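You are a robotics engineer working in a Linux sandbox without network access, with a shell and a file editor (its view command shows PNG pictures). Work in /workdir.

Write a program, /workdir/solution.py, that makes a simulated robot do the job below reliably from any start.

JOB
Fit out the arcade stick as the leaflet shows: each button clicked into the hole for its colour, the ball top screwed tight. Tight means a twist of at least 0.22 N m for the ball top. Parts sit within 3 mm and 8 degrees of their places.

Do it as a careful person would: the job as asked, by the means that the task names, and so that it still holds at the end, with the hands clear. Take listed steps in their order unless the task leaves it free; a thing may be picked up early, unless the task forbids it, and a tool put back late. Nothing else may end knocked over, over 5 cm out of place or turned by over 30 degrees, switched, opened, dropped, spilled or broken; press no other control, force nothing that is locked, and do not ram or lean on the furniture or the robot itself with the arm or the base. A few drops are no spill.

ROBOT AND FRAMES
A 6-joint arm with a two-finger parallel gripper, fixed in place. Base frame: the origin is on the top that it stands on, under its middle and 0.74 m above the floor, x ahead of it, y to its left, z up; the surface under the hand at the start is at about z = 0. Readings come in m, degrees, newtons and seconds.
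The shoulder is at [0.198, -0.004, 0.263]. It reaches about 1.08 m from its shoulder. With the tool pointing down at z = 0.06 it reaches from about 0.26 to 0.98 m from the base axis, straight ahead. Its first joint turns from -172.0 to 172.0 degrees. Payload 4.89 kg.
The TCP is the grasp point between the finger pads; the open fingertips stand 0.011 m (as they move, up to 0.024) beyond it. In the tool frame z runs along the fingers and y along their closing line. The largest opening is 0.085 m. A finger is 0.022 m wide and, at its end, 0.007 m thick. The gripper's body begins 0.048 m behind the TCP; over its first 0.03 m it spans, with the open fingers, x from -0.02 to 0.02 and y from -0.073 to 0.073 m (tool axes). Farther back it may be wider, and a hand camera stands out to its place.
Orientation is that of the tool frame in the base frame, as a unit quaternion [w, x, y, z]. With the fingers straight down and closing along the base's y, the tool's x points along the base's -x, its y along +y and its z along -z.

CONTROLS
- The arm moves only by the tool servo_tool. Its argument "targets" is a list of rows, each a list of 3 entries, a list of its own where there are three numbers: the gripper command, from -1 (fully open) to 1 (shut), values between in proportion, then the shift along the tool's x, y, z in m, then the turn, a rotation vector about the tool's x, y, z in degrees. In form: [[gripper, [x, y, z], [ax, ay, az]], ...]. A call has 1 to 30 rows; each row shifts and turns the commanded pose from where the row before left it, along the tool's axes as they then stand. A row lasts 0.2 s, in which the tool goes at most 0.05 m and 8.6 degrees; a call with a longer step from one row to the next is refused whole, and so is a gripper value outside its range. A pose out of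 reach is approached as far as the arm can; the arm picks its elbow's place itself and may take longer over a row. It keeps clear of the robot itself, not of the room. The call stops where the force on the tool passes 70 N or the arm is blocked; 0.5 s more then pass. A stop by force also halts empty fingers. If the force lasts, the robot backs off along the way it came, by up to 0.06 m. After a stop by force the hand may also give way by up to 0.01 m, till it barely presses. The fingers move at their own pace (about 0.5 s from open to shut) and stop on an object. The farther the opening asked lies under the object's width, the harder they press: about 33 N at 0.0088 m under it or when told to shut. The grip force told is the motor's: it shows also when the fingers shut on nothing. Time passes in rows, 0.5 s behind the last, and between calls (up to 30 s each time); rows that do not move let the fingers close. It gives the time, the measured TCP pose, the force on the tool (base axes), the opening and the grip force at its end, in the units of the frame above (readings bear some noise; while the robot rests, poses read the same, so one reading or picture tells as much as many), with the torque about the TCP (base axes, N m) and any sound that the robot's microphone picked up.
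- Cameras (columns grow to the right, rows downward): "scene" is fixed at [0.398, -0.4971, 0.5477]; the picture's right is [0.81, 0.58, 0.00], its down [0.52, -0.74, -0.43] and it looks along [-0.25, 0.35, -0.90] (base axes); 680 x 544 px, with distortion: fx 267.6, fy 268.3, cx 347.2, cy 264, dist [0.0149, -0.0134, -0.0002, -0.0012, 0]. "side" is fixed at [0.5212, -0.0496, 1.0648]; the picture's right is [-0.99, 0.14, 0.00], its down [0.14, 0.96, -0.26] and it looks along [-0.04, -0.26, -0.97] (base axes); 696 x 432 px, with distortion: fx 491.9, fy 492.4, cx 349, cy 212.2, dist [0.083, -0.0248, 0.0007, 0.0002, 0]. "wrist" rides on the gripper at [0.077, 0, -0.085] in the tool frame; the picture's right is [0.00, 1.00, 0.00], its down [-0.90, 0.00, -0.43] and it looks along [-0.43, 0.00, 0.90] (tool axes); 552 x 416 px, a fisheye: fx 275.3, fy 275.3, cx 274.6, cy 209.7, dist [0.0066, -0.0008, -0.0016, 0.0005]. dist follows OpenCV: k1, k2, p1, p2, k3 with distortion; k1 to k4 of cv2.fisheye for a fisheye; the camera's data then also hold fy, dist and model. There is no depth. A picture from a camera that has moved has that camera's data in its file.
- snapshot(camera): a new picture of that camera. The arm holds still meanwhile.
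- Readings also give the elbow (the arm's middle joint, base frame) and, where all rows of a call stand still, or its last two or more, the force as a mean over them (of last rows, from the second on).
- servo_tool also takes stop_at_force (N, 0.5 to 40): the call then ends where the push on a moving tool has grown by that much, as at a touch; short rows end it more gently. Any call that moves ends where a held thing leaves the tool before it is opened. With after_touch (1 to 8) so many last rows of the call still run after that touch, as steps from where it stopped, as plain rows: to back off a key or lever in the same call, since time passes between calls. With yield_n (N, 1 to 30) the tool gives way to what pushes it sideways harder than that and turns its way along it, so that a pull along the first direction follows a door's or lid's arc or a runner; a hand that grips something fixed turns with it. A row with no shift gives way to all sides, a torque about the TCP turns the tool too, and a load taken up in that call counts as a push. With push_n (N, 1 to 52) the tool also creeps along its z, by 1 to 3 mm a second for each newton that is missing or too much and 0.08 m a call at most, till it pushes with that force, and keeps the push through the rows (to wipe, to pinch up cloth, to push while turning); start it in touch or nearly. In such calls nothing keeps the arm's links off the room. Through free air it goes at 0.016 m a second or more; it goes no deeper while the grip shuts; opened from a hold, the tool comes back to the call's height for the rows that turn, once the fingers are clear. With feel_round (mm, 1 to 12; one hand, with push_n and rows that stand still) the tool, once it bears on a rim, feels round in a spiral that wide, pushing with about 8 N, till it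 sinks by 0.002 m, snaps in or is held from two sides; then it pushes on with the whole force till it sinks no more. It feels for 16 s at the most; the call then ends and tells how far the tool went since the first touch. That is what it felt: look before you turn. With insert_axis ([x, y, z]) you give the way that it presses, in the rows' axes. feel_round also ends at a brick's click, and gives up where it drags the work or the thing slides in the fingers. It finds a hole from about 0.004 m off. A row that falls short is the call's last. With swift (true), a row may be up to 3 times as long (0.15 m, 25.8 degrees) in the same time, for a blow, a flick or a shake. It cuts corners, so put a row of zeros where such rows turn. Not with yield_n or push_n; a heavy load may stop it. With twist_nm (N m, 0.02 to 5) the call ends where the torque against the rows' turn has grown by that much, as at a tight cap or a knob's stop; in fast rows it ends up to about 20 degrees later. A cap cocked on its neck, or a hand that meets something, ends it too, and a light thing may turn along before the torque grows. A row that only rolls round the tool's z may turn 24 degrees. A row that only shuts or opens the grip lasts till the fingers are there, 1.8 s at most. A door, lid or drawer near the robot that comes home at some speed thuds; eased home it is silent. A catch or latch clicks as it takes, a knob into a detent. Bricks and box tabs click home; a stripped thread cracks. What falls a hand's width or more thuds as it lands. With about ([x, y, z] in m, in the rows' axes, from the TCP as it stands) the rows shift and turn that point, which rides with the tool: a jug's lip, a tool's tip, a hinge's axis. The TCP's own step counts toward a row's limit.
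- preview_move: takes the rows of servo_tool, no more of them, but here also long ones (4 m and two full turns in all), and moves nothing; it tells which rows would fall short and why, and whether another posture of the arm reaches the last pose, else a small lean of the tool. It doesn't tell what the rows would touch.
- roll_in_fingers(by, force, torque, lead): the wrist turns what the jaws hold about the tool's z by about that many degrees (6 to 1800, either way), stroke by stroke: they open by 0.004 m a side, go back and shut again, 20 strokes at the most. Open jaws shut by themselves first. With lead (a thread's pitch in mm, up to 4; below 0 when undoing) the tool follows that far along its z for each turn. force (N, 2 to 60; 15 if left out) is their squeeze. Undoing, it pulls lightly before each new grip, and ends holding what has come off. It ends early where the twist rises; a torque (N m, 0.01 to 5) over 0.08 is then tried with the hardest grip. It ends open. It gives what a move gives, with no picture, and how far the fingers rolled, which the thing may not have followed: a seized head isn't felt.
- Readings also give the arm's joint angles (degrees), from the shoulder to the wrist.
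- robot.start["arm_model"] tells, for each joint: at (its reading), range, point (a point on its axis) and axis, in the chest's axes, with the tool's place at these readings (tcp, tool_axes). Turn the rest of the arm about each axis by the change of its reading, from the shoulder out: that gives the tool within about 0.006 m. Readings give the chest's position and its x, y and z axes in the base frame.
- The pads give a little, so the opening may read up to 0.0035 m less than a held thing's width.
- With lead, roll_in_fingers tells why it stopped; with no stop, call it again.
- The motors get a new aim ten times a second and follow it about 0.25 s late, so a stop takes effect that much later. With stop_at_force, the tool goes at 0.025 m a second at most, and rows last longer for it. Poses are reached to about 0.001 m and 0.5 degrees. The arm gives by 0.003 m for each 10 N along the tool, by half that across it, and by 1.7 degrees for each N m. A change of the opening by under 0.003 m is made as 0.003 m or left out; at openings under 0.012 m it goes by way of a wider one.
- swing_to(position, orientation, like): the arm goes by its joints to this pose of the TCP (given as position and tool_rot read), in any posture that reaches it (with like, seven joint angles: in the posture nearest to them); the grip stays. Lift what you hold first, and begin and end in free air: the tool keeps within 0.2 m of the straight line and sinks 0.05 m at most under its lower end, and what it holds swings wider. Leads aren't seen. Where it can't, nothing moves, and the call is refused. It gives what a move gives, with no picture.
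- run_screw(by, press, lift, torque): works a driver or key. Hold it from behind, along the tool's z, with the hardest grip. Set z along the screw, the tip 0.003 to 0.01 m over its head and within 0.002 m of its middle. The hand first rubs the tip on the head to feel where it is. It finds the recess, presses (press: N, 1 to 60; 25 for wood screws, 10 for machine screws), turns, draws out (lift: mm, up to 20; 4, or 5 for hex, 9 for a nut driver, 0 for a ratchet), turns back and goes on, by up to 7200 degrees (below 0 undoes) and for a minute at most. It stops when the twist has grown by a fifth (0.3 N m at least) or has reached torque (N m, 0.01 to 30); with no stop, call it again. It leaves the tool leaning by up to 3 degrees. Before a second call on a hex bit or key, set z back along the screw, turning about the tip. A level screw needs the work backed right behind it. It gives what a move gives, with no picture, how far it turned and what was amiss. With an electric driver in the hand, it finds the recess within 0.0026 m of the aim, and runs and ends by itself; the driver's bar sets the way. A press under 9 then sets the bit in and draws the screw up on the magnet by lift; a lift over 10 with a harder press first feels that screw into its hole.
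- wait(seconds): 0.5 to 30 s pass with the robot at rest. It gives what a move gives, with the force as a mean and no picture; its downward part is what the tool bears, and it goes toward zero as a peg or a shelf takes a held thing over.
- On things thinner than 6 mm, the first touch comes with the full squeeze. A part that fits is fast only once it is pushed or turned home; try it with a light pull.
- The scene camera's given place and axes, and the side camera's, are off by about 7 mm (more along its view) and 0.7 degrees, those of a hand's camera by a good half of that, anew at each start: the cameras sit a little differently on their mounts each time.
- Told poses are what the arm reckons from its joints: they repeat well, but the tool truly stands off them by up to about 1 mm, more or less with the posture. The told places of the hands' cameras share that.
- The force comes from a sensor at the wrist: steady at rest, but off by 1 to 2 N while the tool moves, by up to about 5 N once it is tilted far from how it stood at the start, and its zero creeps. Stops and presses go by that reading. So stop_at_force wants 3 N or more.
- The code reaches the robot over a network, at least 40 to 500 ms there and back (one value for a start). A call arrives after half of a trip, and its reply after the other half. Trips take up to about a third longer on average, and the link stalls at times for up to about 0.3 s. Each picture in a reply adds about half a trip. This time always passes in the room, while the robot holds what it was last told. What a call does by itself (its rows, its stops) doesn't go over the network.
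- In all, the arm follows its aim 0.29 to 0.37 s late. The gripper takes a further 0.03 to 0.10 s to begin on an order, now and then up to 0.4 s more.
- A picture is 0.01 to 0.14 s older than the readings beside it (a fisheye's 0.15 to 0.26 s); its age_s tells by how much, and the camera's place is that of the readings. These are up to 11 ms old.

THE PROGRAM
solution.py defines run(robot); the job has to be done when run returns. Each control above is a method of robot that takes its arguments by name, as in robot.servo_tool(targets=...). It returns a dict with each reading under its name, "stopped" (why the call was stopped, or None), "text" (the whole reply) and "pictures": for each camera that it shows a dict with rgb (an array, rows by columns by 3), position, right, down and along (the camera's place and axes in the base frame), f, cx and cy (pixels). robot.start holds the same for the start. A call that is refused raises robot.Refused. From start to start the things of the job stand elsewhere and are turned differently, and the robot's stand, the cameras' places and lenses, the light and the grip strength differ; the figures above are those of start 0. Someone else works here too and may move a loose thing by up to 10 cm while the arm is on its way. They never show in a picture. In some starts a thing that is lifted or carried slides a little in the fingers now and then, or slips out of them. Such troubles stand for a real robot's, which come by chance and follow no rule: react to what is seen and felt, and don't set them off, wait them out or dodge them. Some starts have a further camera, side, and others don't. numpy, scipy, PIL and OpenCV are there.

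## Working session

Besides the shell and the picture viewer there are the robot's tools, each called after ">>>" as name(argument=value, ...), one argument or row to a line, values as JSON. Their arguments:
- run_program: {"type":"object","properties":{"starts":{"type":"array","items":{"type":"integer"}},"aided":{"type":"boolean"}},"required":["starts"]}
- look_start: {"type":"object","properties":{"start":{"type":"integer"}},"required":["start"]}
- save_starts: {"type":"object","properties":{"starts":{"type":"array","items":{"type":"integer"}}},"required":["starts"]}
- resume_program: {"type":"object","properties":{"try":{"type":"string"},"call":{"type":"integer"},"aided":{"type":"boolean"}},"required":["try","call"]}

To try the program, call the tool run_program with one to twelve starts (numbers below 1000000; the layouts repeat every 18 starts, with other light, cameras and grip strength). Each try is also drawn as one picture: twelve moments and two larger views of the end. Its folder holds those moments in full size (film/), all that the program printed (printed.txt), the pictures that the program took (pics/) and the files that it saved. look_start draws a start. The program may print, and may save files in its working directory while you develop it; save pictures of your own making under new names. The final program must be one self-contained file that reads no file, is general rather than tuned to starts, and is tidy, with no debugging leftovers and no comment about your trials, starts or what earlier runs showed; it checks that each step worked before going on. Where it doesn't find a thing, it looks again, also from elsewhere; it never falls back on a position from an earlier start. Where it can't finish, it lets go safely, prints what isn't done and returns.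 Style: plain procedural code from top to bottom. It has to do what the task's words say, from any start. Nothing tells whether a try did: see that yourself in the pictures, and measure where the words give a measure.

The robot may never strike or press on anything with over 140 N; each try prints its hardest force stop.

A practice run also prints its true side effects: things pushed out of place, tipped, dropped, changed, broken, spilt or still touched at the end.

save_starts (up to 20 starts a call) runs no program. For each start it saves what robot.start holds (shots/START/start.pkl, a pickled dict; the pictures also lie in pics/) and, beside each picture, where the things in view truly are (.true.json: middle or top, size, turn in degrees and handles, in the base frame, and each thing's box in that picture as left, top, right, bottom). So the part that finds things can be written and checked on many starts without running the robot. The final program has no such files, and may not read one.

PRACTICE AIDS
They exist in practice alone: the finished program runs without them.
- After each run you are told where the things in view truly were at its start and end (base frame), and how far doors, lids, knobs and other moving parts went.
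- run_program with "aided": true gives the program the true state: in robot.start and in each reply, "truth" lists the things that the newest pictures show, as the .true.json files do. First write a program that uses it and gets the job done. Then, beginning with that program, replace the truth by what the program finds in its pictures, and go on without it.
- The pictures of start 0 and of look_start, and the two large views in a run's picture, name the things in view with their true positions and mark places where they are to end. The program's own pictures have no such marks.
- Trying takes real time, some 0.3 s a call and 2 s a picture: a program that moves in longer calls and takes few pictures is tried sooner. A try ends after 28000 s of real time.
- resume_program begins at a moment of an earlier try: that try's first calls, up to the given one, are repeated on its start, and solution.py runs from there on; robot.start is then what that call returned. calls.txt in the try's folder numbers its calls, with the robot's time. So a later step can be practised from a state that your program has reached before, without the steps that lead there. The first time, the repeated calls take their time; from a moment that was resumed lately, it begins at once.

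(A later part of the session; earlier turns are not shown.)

>>> run_program(
  starts=[312,313,314,315,316,317,7772,31417,64811,150002,555553,820440],
)

```text
start 312: the program ran to its end; ended at 1015 s after 535 calls; force stops 0; side effects: none; picture: runs/035_start312/film.png
truly, at the start (base frame, m): shaft sleeve middle [0.843, -0.374, 0.023], turned -31.0 degrees; dust washer middle [0.91, -0.255, 0.02], turned 180.0 degrees; red arcade button middle [0.405, -0.157, 0.023], turned 180.0 degrees; orange arcade button middle [0.253, -0.315, 0.015], turned 6.0 degrees; yellow arcade button middle [0.417, -0.071, 0.016], turned 24.0 degrees; white arcade button middle [0.343, -0.077, 0.016], turned 11.0 degrees; blue arcade button middle [0.425, -0.355, 0.023], turned 180.0 degrees; teal arcade button middle [0.418, -0.23, 0.023], turned 56.0 degrees; green arcade button middle [0.405, -0.289, 0.023], turned 180.0 degrees; white arcade button middle [0.309, -0.238, 0.023], turned -14.0 degrees; ball top middle [0.868, -0.059, 0.017], turned -21.0 degrees
truly, at the end (base frame, m): shaft sleeve middle [0.716, -0.252, 0.074], turned -32.0 degrees; dust washer middle [0.716, -0.252, 0.061], turned -178.0 degrees; red arcade button middle [0.627, -0.271, 0.054], turned 131.0 degrees; orange arcade button middle [0.59, -0.285, 0.054], turned 4.0 degrees; yellow arcade button middle [0.554, -0.285, 0.054], turned 107.0 degrees; white arcade button middle [0.524, -0.238, 0.054], turned 126.0 degrees; blue arcade button middle [0.633, -0.231, 0.054], turned 170.0 degrees; teal arcade button middle [0.597, -0.245, 0.054], turned 130.0 degrees; green arcade button middle [0.561, -0.245, 0.054], turned -93.0 degrees; white arcade button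 middle [0.517, -0.278, 0.054], turned 12.0 degrees; ball top middle [0.716, -0.252, 0.105], turned 28.0 degrees; arcade stick case middle [0.631, -0.255, 0.054], turned -180.0 degrees; green project board middle [0.63, -0.255, 0.012], turned 180.0 degrees; leaflet middle [0.63, -0.515, 0.133], turned 180.0 degrees
The white button: the grip is not on the part.
All parts are fitted and the ball top is tight.

start 313: the program ran to its end; ended at 813 s after 415 calls; force stops 0; side effects: none; picture: runs/035_start313/film.png
truly, at the start (base frame, m): shaft sleeve middle [0.787, -0.389, 0.023], turned 32.0 degrees; dust washer middle [0.86, -0.255, 0.02], turned -180.0 degrees; red arcade button middle [0.39, -0.152, 0.023], turned 167.0 degrees; orange arcade button middle [0.381, -0.228, 0.023], turned -174.0 degrees; yellow arcade button middle [0.399, -0.094, 0.019], turned 172.0 degrees; white arcade button middle [0.278, -0.363, 0.023], turned 87.0 degrees; blue arcade button middle [0.383, -0.292, 0.023], turned -13.0 degrees; teal arcade button middle [0.293, -0.179, 0.023], turned 68.0 degrees; green arcade button middle [0.329, -0.285, 0.023], turned -82.0 degrees; white arcade button middle [0.187, -0.296, 0.015], turned -118.0 degrees; ball top middle [0.769, -0.171, 0.024], turned -65.0 degrees; arcade stick case middle [0.58, -0.255, 0.054], turned -180.0 degrees; green project board middle [0.58, -0.255, 0.012], turned -180.0 degrees; leaflet middle [0.58, -0.515, 0.133], turned 180.0 degrees
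truly, at the end (base frame, m): shaft sleeve middle [0.666, -0.252, 0.074], turned 26.0 degrees; dust washer middle [0.666, -0.252, 0.061], turned 166.0 degrees; red arcade button middle [0.577, -0.27, 0.054], turned 162.0 degrees; orange arcade button middle [0.54, -0.284, 0.054], turned -153.0 degrees; yellow arcade button middle [0.504, -0.285, 0.054], turned 74.0 degrees; white arcade button middle [0.474, -0.238, 0.054], turned 117.0 degrees; blue arcade button middle [0.584, -0.23, 0.054], turned 26.0 degrees; teal arcade button middle [0.547, -0.244, 0.054], turned 93.0 degrees; green arcade button middle [0.511, -0.245, 0.054], turned -17.0 degrees; white arcade button middle [0.467, -0.278, 0.054], turned -72.0 degrees; ball top middle [0.666, -0.252, 0.105], turned -99.0 degrees; arcade stick case middle [0.581, -0.254, 0.054], turned -180.0 degrees; green project board middle [0.58, -0.255, 0.012], turned -180.0 degrees; leaflet middle [0.58, -0.515, 0.133], turned 180.0 degrees
All parts are fitted and the ball top is tight.

start 314: the program ran to its end; ended at 898 s after 439 calls; force stops 0; side effects: none; picture: runs/035_start314/film.png
truly, at the start (base frame, m): shaft sleeve middle [0.746, -0.332, 0.023], turned 112.0 degrees; dust washer middle [0.91, -0.205, 0.02], turned -180.0 degrees; red arcade button middle [0.355, -0.318, 0.023], turned -63.0 degrees; orange arcade button middle [0.236, -0.177, 0.015], turned -126.0 degrees; yellow arcade button middle [0.366, -0.18, 0.023], turned -2.0 degrees; white arcade button middle [0.36, -0.261, 0.023], turned 170.0 degrees; blue arcade button middle [0.425, -0.305, 0.023], turned 180.0 degrees; teal arcade button middle [0.438, -0.145, 0.023], turned -69.0 degrees; green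 arcade button middle [0.405, -0.035, 0.016], turned -14.0 degrees; white arcade button middle [0.309, -0.026, 0.016], turned 6.0 degrees; ball top middle [0.821, -0.102, 0.024], turned -170.0 degrees; leaflet middle [0.632, -0.467, 0.133], turned -179.0 degrees
truly, at the end (base frame, m): shaft sleeve middle [0.716, -0.203, 0.074], turned 126.0 degrees; dust washer middle [0.716, -0.203, 0.061], turned 173.0 degrees; red arcade button middle [0.627, -0.221, 0.054], turned -93.0 degrees; orange arcade button middle [0.591, -0.235, 0.054], turned -143.0 degrees; yellow arcade button middle [0.554, -0.235, 0.054], turned 13.0 degrees; white arcade button middle [0.518, -0.228, 0.054], turned -170.0 degrees; blue arcade button middle [0.634, -0.181, 0.054], turned -147.0 degrees; teal arcade button middle [0.597, -0.195, 0.054], turned -63.0 degrees; green arcade button middle [0.561, -0.195, 0.054], turned 41.0 degrees; white arcade button middle [0.524, -0.188, 0.054], turned 134.0 degrees; ball top middle [0.716, -0.203, 0.105], turned 156.0 degrees; arcade stick case middle [0.631, -0.205, 0.054], turned -180.0 degrees; green project board middle [0.63, -0.205, 0.012], turned -180.0 degrees; leaflet middle [0.632, -0.467, 0.133], turned -179.0 degrees
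All parts are fitted and the ball top is tight.

start 315: the program ran to its end; ended at 761 s after 387 calls; force stops 0; side effects: none; picture: runs/035_start315/film.png
truly, at the start (base frame, m): shaft sleeve middle [0.767, -0.354, 0.023], turned 134.0 degrees; dust washer middle [0.86, -0.305, 0.02], turned -180.0 degrees; red arcade button middle [0.349, -0.331, 0.023], turned -87.0 degrees; orange arcade button middle [0.377, -0.181, 0.023], turned -116.0 degrees; yellow arcade button middle [0.188, -0.336, 0.015], turned 115.0 degrees; white arcade button middle [0.265, -0.428, 0.023], turned 114.0 degrees; blue arcade button middle [0.356, -0.393, 0.023], turned -122.0 degrees; teal arcade button middle [0.268, -0.145, 0.015], turned 69.0 degrees; green arcade button middle [0.352, -0.265, 0.023], turned -83.0 degrees; white arcade button middle [0.3, -0.273, 0.023], turned 180.0 degrees; ball top middle [0.78, -0.18, 0.024], turned -95.0 degrees; arcade stick case middle [0.58, -0.305, 0.054], turned 180.0 degrees; green project board middle [0.58, -0.305, 0.012], turned 180.0 degrees; leaflet middle [0.559, -0.563, 0.133], turned 180.0 degrees
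truly, at the end (base frame, m): shaft sleeve middle [0.666, -0.302, 0.074], turned 139.0 degrees; dust washer middle [0.666, -0.302, 0.061], turned 176.0 degrees; red arcade button middle [0.577, -0.321, 0.054], turned -123.0 degrees; orange arcade button middle [0.54, -0.335, 0.054], turned 162.0 degrees; yellow arcade button middle [0.504, -0.335, 0.054], turned -169.0 degrees; white arcade button middle [0.474, -0.288, 0.054], turned -175.0 degrees; blue arcade button middle [0.584, -0.281, 0.054], turned -169.0 degrees; teal arcade button middle [0.547, -0.295, 0.054], turned 57.0 degrees; green arcade button middle [0.511, -0.295, 0.054], turned -89.0 degrees; white arcade button middle [0.467, -0.328, 0.054], turned -168.0 degrees; ball top middle [0.666, -0.303, 0.105], turned -130.0 degrees; arcade stick case middle [0.581, -0.305, 0.054], turned -180.0 degrees; green project board middle [0.58, -0.305, 0.012], turned -180.0 degrees; leaflet middle [0.559, -0.563, 0.133], turned 180.0 degrees
All parts are fitted and the ball top is tight.

start 316: the program ran to its end; ended at 873 s after 435 calls; force stops 0; side effects: none; picture: runs/035_start316/film.png
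truly, at the start (base frame, m): shaft sleeve middle [0.489, -0.444, 0.023], turned -98.0 degrees; dust washer middle [0.81, -0.305, 0.02], turned -180.0 degrees; red arcade button middle [0.349, -0.129, 0.016], turned 148.0 degrees; orange arcade button middle [0.264, -0.145, 0.015], turned -52.0 degrees; yellow arcade button middle [0.138, -0.395, 0.015], turned 116.0 degrees; white arcade button middle [0.183, -0.141, 0.015], turned -100.0 degrees; blue arcade button middle [0.325, -0.405, 0.023], turned -180.0 degrees; teal arcade button middle [0.316, -0.213, 0.023], turned -113.0 degrees; green arcade button middle [0.248, -0.401, 0.023], turned -89.0 degrees; white arcade button middle [0.228, -0.321, 0.023], turned -73.0 degrees; ball top middle [0.757, -0.339, 0.024], turned 104.0 degrees
truly, at the end (base frame, m): shaft sleeve middle [0.616, -0.302, 0.074], turned -83.0 degrees; dust washer middle [0.616, -0.301, 0.061], turned 175.0 degrees; red arcade button middle [0.527, -0.321, 0.054], turned 160.0 degrees; orange arcade button middle [0.491, -0.335, 0.054], turned -82.0 degrees; yellow arcade button middle [0.454, -0.335, 0.054], turned 161.0 degrees; white arcade button middle [0.424, -0.288, 0.054], turned 9.0 degrees; blue arcade button middle [0.534, -0.281, 0.054], turned -145.0 degrees; teal arcade button middle [0.497, -0.295, 0.054], turned -46.0 degrees; green arcade button middle [0.461, -0.295, 0.054], turned -15.0 degrees; white arcade button middle [0.418, -0.328, 0.054], turned -49.0 degrees; ball top middle [0.616, -0.302, 0.105], turned 85.0 degrees; arcade stick case middle [0.531, -0.305, 0.054], turned -180.0 degrees; green project board middle [0.53, -0.305, 0.012], turned -180.0 degrees; leaflet middle [0.59, -0.567, 0.133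], turned -180.0 degrees
All parts are fitted and the ball top is tight.

start 317: the program ran to its end; ended at 1107 s after 503 calls; force stops 0; side effects: none; picture: runs/035_start317/film.png
truly, at the start (base frame, m): shaft sleeve middle [0.551, 0.066, 0.023], turned -67.0 degrees; dust washer middle [0.385, 0.046, 0.02], turned -45.0 degrees; red arcade button middle [0.623, -0.447, 0.016], turned -41.0 degrees; orange arcade button middle [0.717, -0.472, 0.023], turned -40.0 degrees; yellow arcade button middle [0.728, -0.362, 0.023], turned 126.0 degrees; white arcade button middle [0.876, -0.195, 0.016], turned 165.0 degrees; blue arcade button middle [0.782, -0.216, 0.023], turned -40.0 degrees; teal arcade button middle [0.822, -0.447, 0.015], turned 132.0 degrees; green arcade button middle [0.922, -0.24, 0.016], turned -50.0 degrees; white arcade button middle [0.776, -0.301, 0.023], turned 140.0 degrees; ball top middle [0.457, 0.085, 0.024], turned 85.0 degrees
truly, at the end (base frame, m): shaft sleeve middle [0.52, -0.093, 0.074], turned -95.0 degrees; dust washer middle [0.519, -0.093, 0.061], turned -55.0 degrees; red arcade button middle [0.596, -0.143, 0.054], turned 72.0 degrees; orange arcade button middle [0.631, -0.158, 0.054], turned -25.0 degrees; yellow arcade button middle [0.657, -0.184, 0.054], turned 178.0 degrees; white arcade button middle [0.645, -0.238, 0.054], turned 165.0 degrees; blue arcade button middle [0.562, -0.166, 0.054], turned 12.0 degrees; teal arcade button middle [0.598, -0.182, 0.054], turned 110.0 degrees; green arcade button middle [0.624, -0.207, 0.054], turned -167.0 degrees; white arcade button middle [0.678, -0.215, 0.054], turned 141.0 degrees; ball top middle [0.52, -0.093, 0.105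], turned 37.0 degrees; arcade stick case middle [0.581, -0.151, 0.054], turned -45.0 degrees; green project board middle [0.583, -0.152, 0.012], turned -45.0 degrees; leaflet middle [0.767, 0.032, 0.133], turned -45.0 degrees
All parts are fitted and the ball top is tight.

start 7772: the program ran to its end; ended at 832 s after 428 calls; force stops 0; side effects: none; picture: runs/035_start7772/film.png
truly, at the start (base frame, m): shaft sleeve middle [0.784, -0.237, 0.023], turned -147.0 degrees; dust washer middle [0.86, -0.205, 0.02], turned -180.0 degrees; red arcade button middle [0.389, -0.076, 0.023], turned -82.0 degrees; orange arcade button middle [0.315, -0.328, 0.023], turned -95.0 degrees; yellow arcade button middle [0.375, -0.173, 0.023], turned -180.0 degrees; white arcade button middle [0.321, -0.241, 0.023], turned -176.0 degrees; blue arcade button middle [0.375, -0.305, 0.023], turned -180.0 degrees; teal arcade button middle [0.268, -0.028, 0.016], turned -2.0 degrees; green arcade button middle [0.188, -0.268, 0.015], turned 121.0 degrees; white arcade button middle [0.306, -0.141, 0.023], turned 93.0 degrees; ball top middle [0.797, -0.099, 0.024], turned 77.0 degrees
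truly, at the end (base frame, m): shaft sleeve middle [0.666, -0.202, 0.074], turned -156.0 degrees; dust washer middle [0.666, -0.202, 0.061], turned 179.0 degrees; red arcade button middle [0.577, -0.221, 0.054], turned -162.0 degrees; orange arcade button middle [0.54, -0.235, 0.054], turned -3.0 degrees; yellow arcade button middle [0.504, -0.235, 0.054], turned -169.0 degrees; white arcade button middle [0.467, -0.228, 0.054], turned -152.0 degrees; blue arcade button middle [0.584, -0.181, 0.054], turned 168.0 degrees; teal arcade button middle [0.547, -0.195, 0.054], turned 15.0 degrees; green arcade button middle [0.511, -0.195, 0.054], turned 167.0 degrees; white arcade button middle [0.474, -0.188, 0.054], turned 116.0 degrees; ball top middle [0.666, -0.202, 0.105], turned 35.0 degrees; arcade stick case middle [0.581, -0.205, 0.054], turned -180.0 degrees; green project board middle [0.58, -0.205, 0.012], turned -180.0 degrees; leaflet middle [0.58, -0.465, 0.133], turned 180.0 degrees
All parts are fitted and the ball top is tight.

start 31417: the program ran to its end; ended at 971 s after 432 calls; force stops 0; side effects: none; picture: runs/035_start31417/film.png
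truly, at the start (base frame, m): shaft sleeve middle [0.787, -0.389, 0.023], turned 32.0 degrees; dust washer middle [0.86, -0.255, 0.02], turned -180.0 degrees; red arcade button middle [0.39, -0.152, 0.023], turned 167.0 degrees; orange arcade button middle [0.381, -0.228, 0.023], turned -174.0 degrees; yellow arcade button middle [0.399, -0.094, 0.019], turned 172.0 degrees; white arcade button middle [0.278, -0.363, 0.023], turned 87.0 degrees; blue arcade button middle [0.383, -0.292, 0.023], turned -13.0 degrees; teal arcade button middle [0.293, -0.179, 0.023], turned 68.0 degrees; green arcade button middle [0.329, -0.285, 0.023], turned -82.0 degrees; white arcade button middle [0.187, -0.296, 0.015], turned -118.0 degrees; ball top middle [0.769, -0.171, 0.024], turned -65.0 degrees; arcade stick case middle [0.58, -0.255, 0.054], turned -180.0 degrees; green project board middle [0.58, -0.255, 0.012], turned -180.0 degrees
truly, at the end (base frame, m): shaft sleeve middle [0.665, -0.252, 0.074], turned 34.0 degrees; dust washer middle [0.665, -0.252, 0.061], turned 168.0 degrees; red arcade button middle [0.577, -0.271, 0.054], turned 160.0 degrees; orange arcade button middle [0.54, -0.285, 0.054], turned -155.0 degrees; yellow arcade button middle [0.504, -0.285, 0.054], turned 83.0 degrees; white arcade button middle [0.467, -0.278, 0.054], turned 117.0 degrees; blue arcade button middle [0.583, -0.231, 0.054], turned 13.0 degrees; teal arcade button middle [0.547, -0.245, 0.054], turned 98.0 degrees; green arcade button middle [0.51, -0.245, 0.054], turned -25.0 degrees; white arcade button middle [0.474, -0.238, 0.054], turned -41.0 degrees; ball top middle [0.666, -0.252, 0.105], turned -86.0 degrees; arcade stick case middle [0.581, -0.255, 0.054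], turned -180.0 degrees; green project board middle [0.58, -0.255, 0.012], turned -180.0 degrees; leaflet middle [0.58, -0.515, 0.133], turned 180.0 degrees
The red ball: the part has moved.
All parts are fitted and the ball top is tight.

start 64811: the program ran to its end; ended at 1139 s after 578 calls; force stops 0; side effects: none; picture: runs/035_start64811/film.png
truly, at the start (base frame, m): shaft sleeve middle [0.551, 0.066, 0.023], turned -67.0 degrees; dust washer middle [0.385, 0.046, 0.02], turned -45.0 degrees; red arcade button middle [0.623, -0.447, 0.016], turned -41.0 degrees; orange arcade button middle [0.717, -0.472, 0.023], turned -40.0 degrees; yellow arcade button middle [0.728, -0.362, 0.023], turned 126.0 degrees; white arcade button middle [0.876, -0.195, 0.016], turned 165.0 degrees; blue arcade button middle [0.782, -0.216, 0.023], turned -40.0 degrees; teal arcade button middle [0.822, -0.447, 0.015], turned 132.0 degrees; green arcade button middle [0.922, -0.24, 0.016], turned -50.0 degrees; white arcade button middle [0.776, -0.301, 0.023], turned 140.0 degrees; ball top middle [0.457, 0.085, 0.024], turned 85.0 degrees; arcade stick case middle [0.583, -0.152, 0.054], turned -45.0 degrees; green project board middle [0.583, -0.152, 0.012], turned -45.0 degrees
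truly, at the end (base frame, m): shaft sleeve middle [0.52, -0.092, 0.074], turned -94.0 degrees; dust washer middle [0.52, -0.092, 0.061], turned -57.0 degrees; red arcade button middle [0.596, -0.142, 0.054], turned 72.0 degrees; orange arcade button middle [0.632, -0.158, 0.054], turned 3.0 degrees; yellow arcade button middle [0.658, -0.184, 0.054], turned 139.0 degrees; white arcade button middle [0.645, -0.238, 0.054], turned 165.0 degrees; blue arcade button middle [0.563, -0.166, 0.054], turned -168.0 degrees; teal arcade button middle [0.598, -0.182, 0.054], turned 109.0 degrees; green arcade button middle [0.624, -0.207, 0.054], turned -172.0 degrees; white arcade button middle [0.678, -0.215, 0.054], turned 131.0 degrees; ball top middle [0.52, -0.092, 0.105], turned 39.0 degrees; arcade stick case middle [0.582, -0.151, 0.054], turned -45.0 degrees; green project board middle [0.583, -0.152, 0.012], turned -45.0 degrees; leaflet middle [0.767, 0.032, 0.133], turned -45.0 degrees
The yellow button: the part did not get there.
The orange button: the grip is not on the part.
All parts are fitted and the ball top is tight.

start 150002: the program ran to its end; ended at 940 s after 478 calls; force stops 0; side effects: none; picture: runs/035_start150002/film.png
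truly, at the start (base frame, m): shaft sleeve middle [0.746, -0.332, 0.023], turned 112.0 degrees; dust washer middle [0.91, -0.205, 0.02], turned -180.0 degrees; red arcade button middle [0.355, -0.318, 0.023], turned -63.0 degrees; orange arcade button middle [0.236, -0.177, 0.015], turned -126.0 degrees; yellow arcade button middle [0.366, -0.18, 0.023], turned -2.0 degrees; white arcade button middle [0.36, -0.261, 0.023], turned 170.0 degrees; blue arcade button middle [0.425, -0.305, 0.023], turned 180.0 degrees; teal arcade button middle [0.438, -0.145, 0.023], turned -69.0 degrees; green arcade button middle [0.405, -0.035, 0.016], turned -14.0 degrees; white arcade button middle [0.309, -0.026, 0.016], turned 6.0 degrees; ball top middle [0.821, -0.102, 0.024], turned -170.0 degrees; leaflet middle [0.632, -0.467, 0.133], turned -179.0 degrees
truly, at the end (base frame, m): shaft sleeve middle [0.715, -0.202, 0.074], turned 119.0 degrees; dust washer middle [0.715, -0.202, 0.061], turned 174.0 degrees; red arcade button middle [0.627, -0.221, 0.054], turned -94.0 degrees; orange arcade button middle [0.59, -0.235, 0.054], turned -143.0 degrees; yellow arcade button middle [0.554, -0.235, 0.054], turned 12.0 degrees; white arcade button middle [0.517, -0.228, 0.054], turned -169.0 degrees; blue arcade button middle [0.634, -0.18, 0.054], turned 180.0 degrees; teal arcade button middle [0.597, -0.195, 0.054], turned -63.0 degrees; green arcade button middle [0.561, -0.195, 0.054], turned 41.0 degrees; white arcade button middle [0.524, -0.188, 0.054], turned 114.0 degrees; ball top middle [0.716, -0.202, 0.105], turned 158.0 degrees; arcade stick case middle [0.631, -0.204, 0.054], turned -180.0 degrees; green project board middle [0.63, -0.205, 0.012], turned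 -180.0 degrees; leaflet middle [0.632, -0.467, 0.133], turned -179.0 degrees
The white button: the part was lost in lifting.
All parts are fitted and the ball top is tight.

start 555553: the program ran to its end; ended at 1097 s after 537 calls; force stops 0; side effects: none; picture: runs/035_start555553/film.png
truly, at the start (base frame, m): shaft sleeve middle [0.36, 0.823, 0.023], turned -50.0 degrees; dust washer middle [0.255, 0.91, 0.02], turned -90.0 degrees; red arcade button middle [0.162, 0.354, 0.023], turned 96.0 degrees; orange arcade button middle [0.392, 0.323, 0.023], turned 153.0 degrees; yellow arcade button middle [0.276, 0.401, 0.023], turned 78.0 degrees; white arcade button middle [0.337, 0.265, 0.015], turned 11.0 degrees; blue arcade button middle [0.355, 0.425, 0.023], turned -90.0 degrees; teal arcade button middle [0.199, 0.238, 0.015], turned -161.0 degrees; green arcade button middle [0.08, 0.347, 0.016], turned -90.0 degrees; white arcade button middle [0.22, 0.309, 0.023], turned 98.0 degrees; ball top middle [0.187, 0.836, 0.024], turned 165.0 degrees; arcade stick case middle [0.255, 0.63, 0.054], turned -90.0 degrees; green project board middle [0.255, 0.63, 0.012], turned -90.0 degrees; leaflet middle [0.514, 0.63, 0.133], turned -90.0 degrees
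truly, at the end (base frame, m): shaft sleeve middle [0.252, 0.716, 0.074], turned -51.0 degrees; dust washer middle [0.252, 0.716, 0.061], turned 129.0 degrees; red arcade button middle [0.27, 0.627, 0.054], turned 147.0 degrees; orange arcade button middle [0.284, 0.59, 0.054], turned 133.0 degrees; yellow arcade button middle [0.285, 0.554, 0.054], turned -35.0 degrees; white arcade button middle [0.238, 0.524, 0.054], turned 65.0 degrees; blue arcade button middle [0.23, 0.634, 0.054], turned -54.0 degrees; teal arcade button middle [0.244, 0.597, 0.054], turned -64.0 degrees; green arcade button middle [0.244, 0.561, 0.054], turned -26.0 degrees; white arcade button middle [0.278, 0.517, 0.054], turned 115.0 degrees; ball top middle [0.252, 0.716, 0.105], turned 137.0 degrees; arcade stick case middle [0.254, 0.631, 0.054], turned -90.0 degrees; green project board middle [0.255, 0.63, 0.012], turned -90.0 degrees; leaflet middle [0.514, 0.63, 0.133], turned -90.0 degrees
The blue button: the grip is not on the part.
The white washer: the part did not get there.
The white washer: the part was lost in lifting.
The white washer: the part did not get there.
All parts are fitted and the ball top is tight.

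start 820440: the program ran to its end; ended at 844 s after 434 calls; force stops 0; side effects: none; picture: runs/035_start820440/film.png
truly, at the start (base frame, m): shaft sleeve middle [0.784, -0.35, 0.023], turned -80.0 degrees; dust washer middle [0.86, -0.305, 0.02], turned -180.0 degrees; red arcade button middle [0.367, -0.263, 0.023], turned 165.0 degrees; orange arcade button middle [0.188, -0.276, 0.015], turned 91.0 degrees; yellow arcade button middle [0.189, -0.344, 0.015], turned -66.0 degrees; white arcade button middle [0.258, -0.422, 0.023], turned -165.0 degrees; blue arcade button middle [0.362, -0.324, 0.023], turned -87.0 degrees; teal arcade button middle [0.258, -0.174, 0.023], turned -69.0 degrees; green arcade button middle [0.309, -0.397, 0.023], turned 82.0 degrees; white arcade button middle [0.347, -0.169, 0.023], turned 85.0 degrees; ball top middle [0.78, -0.179, 0.024], turned -178.0 degrees; arcade stick case middle [0.58, -0.305, 0.054], turned -180.0 degrees; green project board middle [0.58, -0.305, 0.012], turned -180.0 degrees; leaflet middle [0.58, -0.565, 0.133], turned 180.0 degrees
truly, at the end (base frame, m): shaft sleeve middle [0.665, -0.303, 0.074], turned -82.0 degrees; dust washer middle [0.665, -0.302, 0.061], turned 165.0 degrees; red arcade button middle [0.576, -0.321, 0.054], turned 155.0 degrees; orange arcade button middle [0.54, -0.335, 0.054], turned 85.0 degrees; yellow arcade button middle [0.503, -0.335, 0.054], turned -20.0 degrees; white arcade button middle [0.474, -0.288, 0.054], turned -108.0 degrees; blue arcade button middle [0.583, -0.281, 0.054], turned -139.0 degrees; teal arcade button middle [0.547, -0.295, 0.054], turned -78.0 degrees; green arcade button middle [0.51, -0.295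, 0.054], turned 148.0 degrees; white arcade button middle [0.467, -0.328, 0.054], turned 81.0 degrees; ball top middle [0.665, -0.303, 0.105], turned 145.0 degrees; arcade stick case middle [0.58, -0.305, 0.054], turned -180.0 degrees; green project board middle [0.58, -0.305, 0.012], turned -180.0 degrees; leaflet middle [0.58, -0.565, 0.133], turned 180.0 degrees
The yellow button: the grip is not on the part.
All parts are fitted and the ball top is tight.
```

View /workdir/runs/035_start555553/film.png

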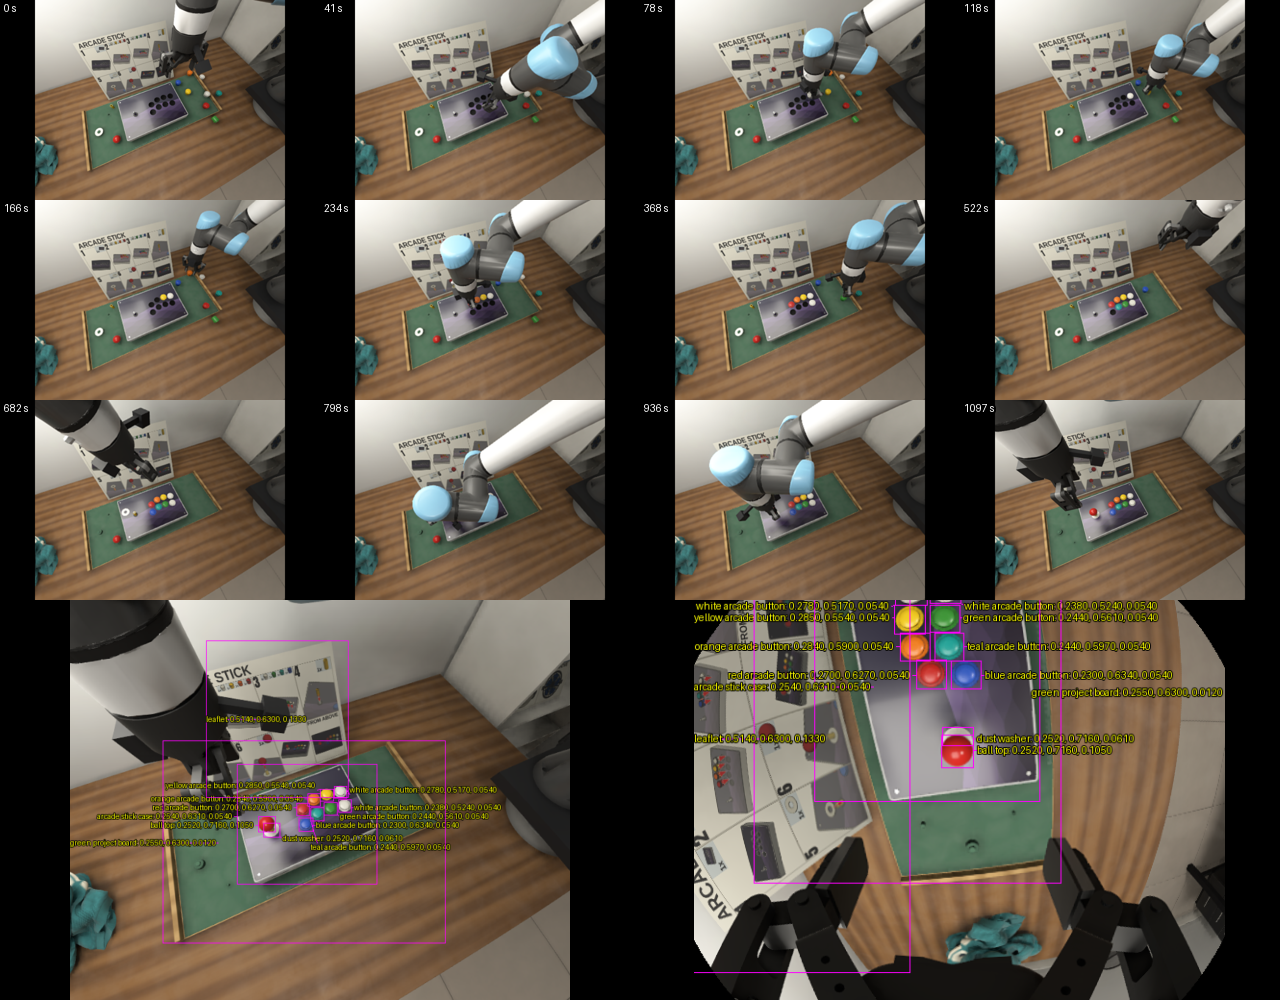

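```bash
cd /workdir && grep -h -A1 "did not get there" runs/034_*/log.txt | cut -c1-160; cmp solution.py dev/final_035.py && cmp solution.py runs/035_start555553/solution.py && echo final-unchanged; grep -ihE "left the|leav|stop" runs/035_start555553/calls.txt runs/035_start64811/calls.txt | head
```

```text
The yellow button: the part did not get there.
SETBACK stopped in row 10: the held thing left the tool; the commanded pose is now the measured one
--
The white button: the part did not get there.
SETBACK stopped in row 5: the held thing left the tool; the commanded pose is now the measured one
--
The white button: the part did not get there.
SETBACK stopped in row 7: the held thing left the tool; the commanded pose is now the measured one
final-unchanged
```

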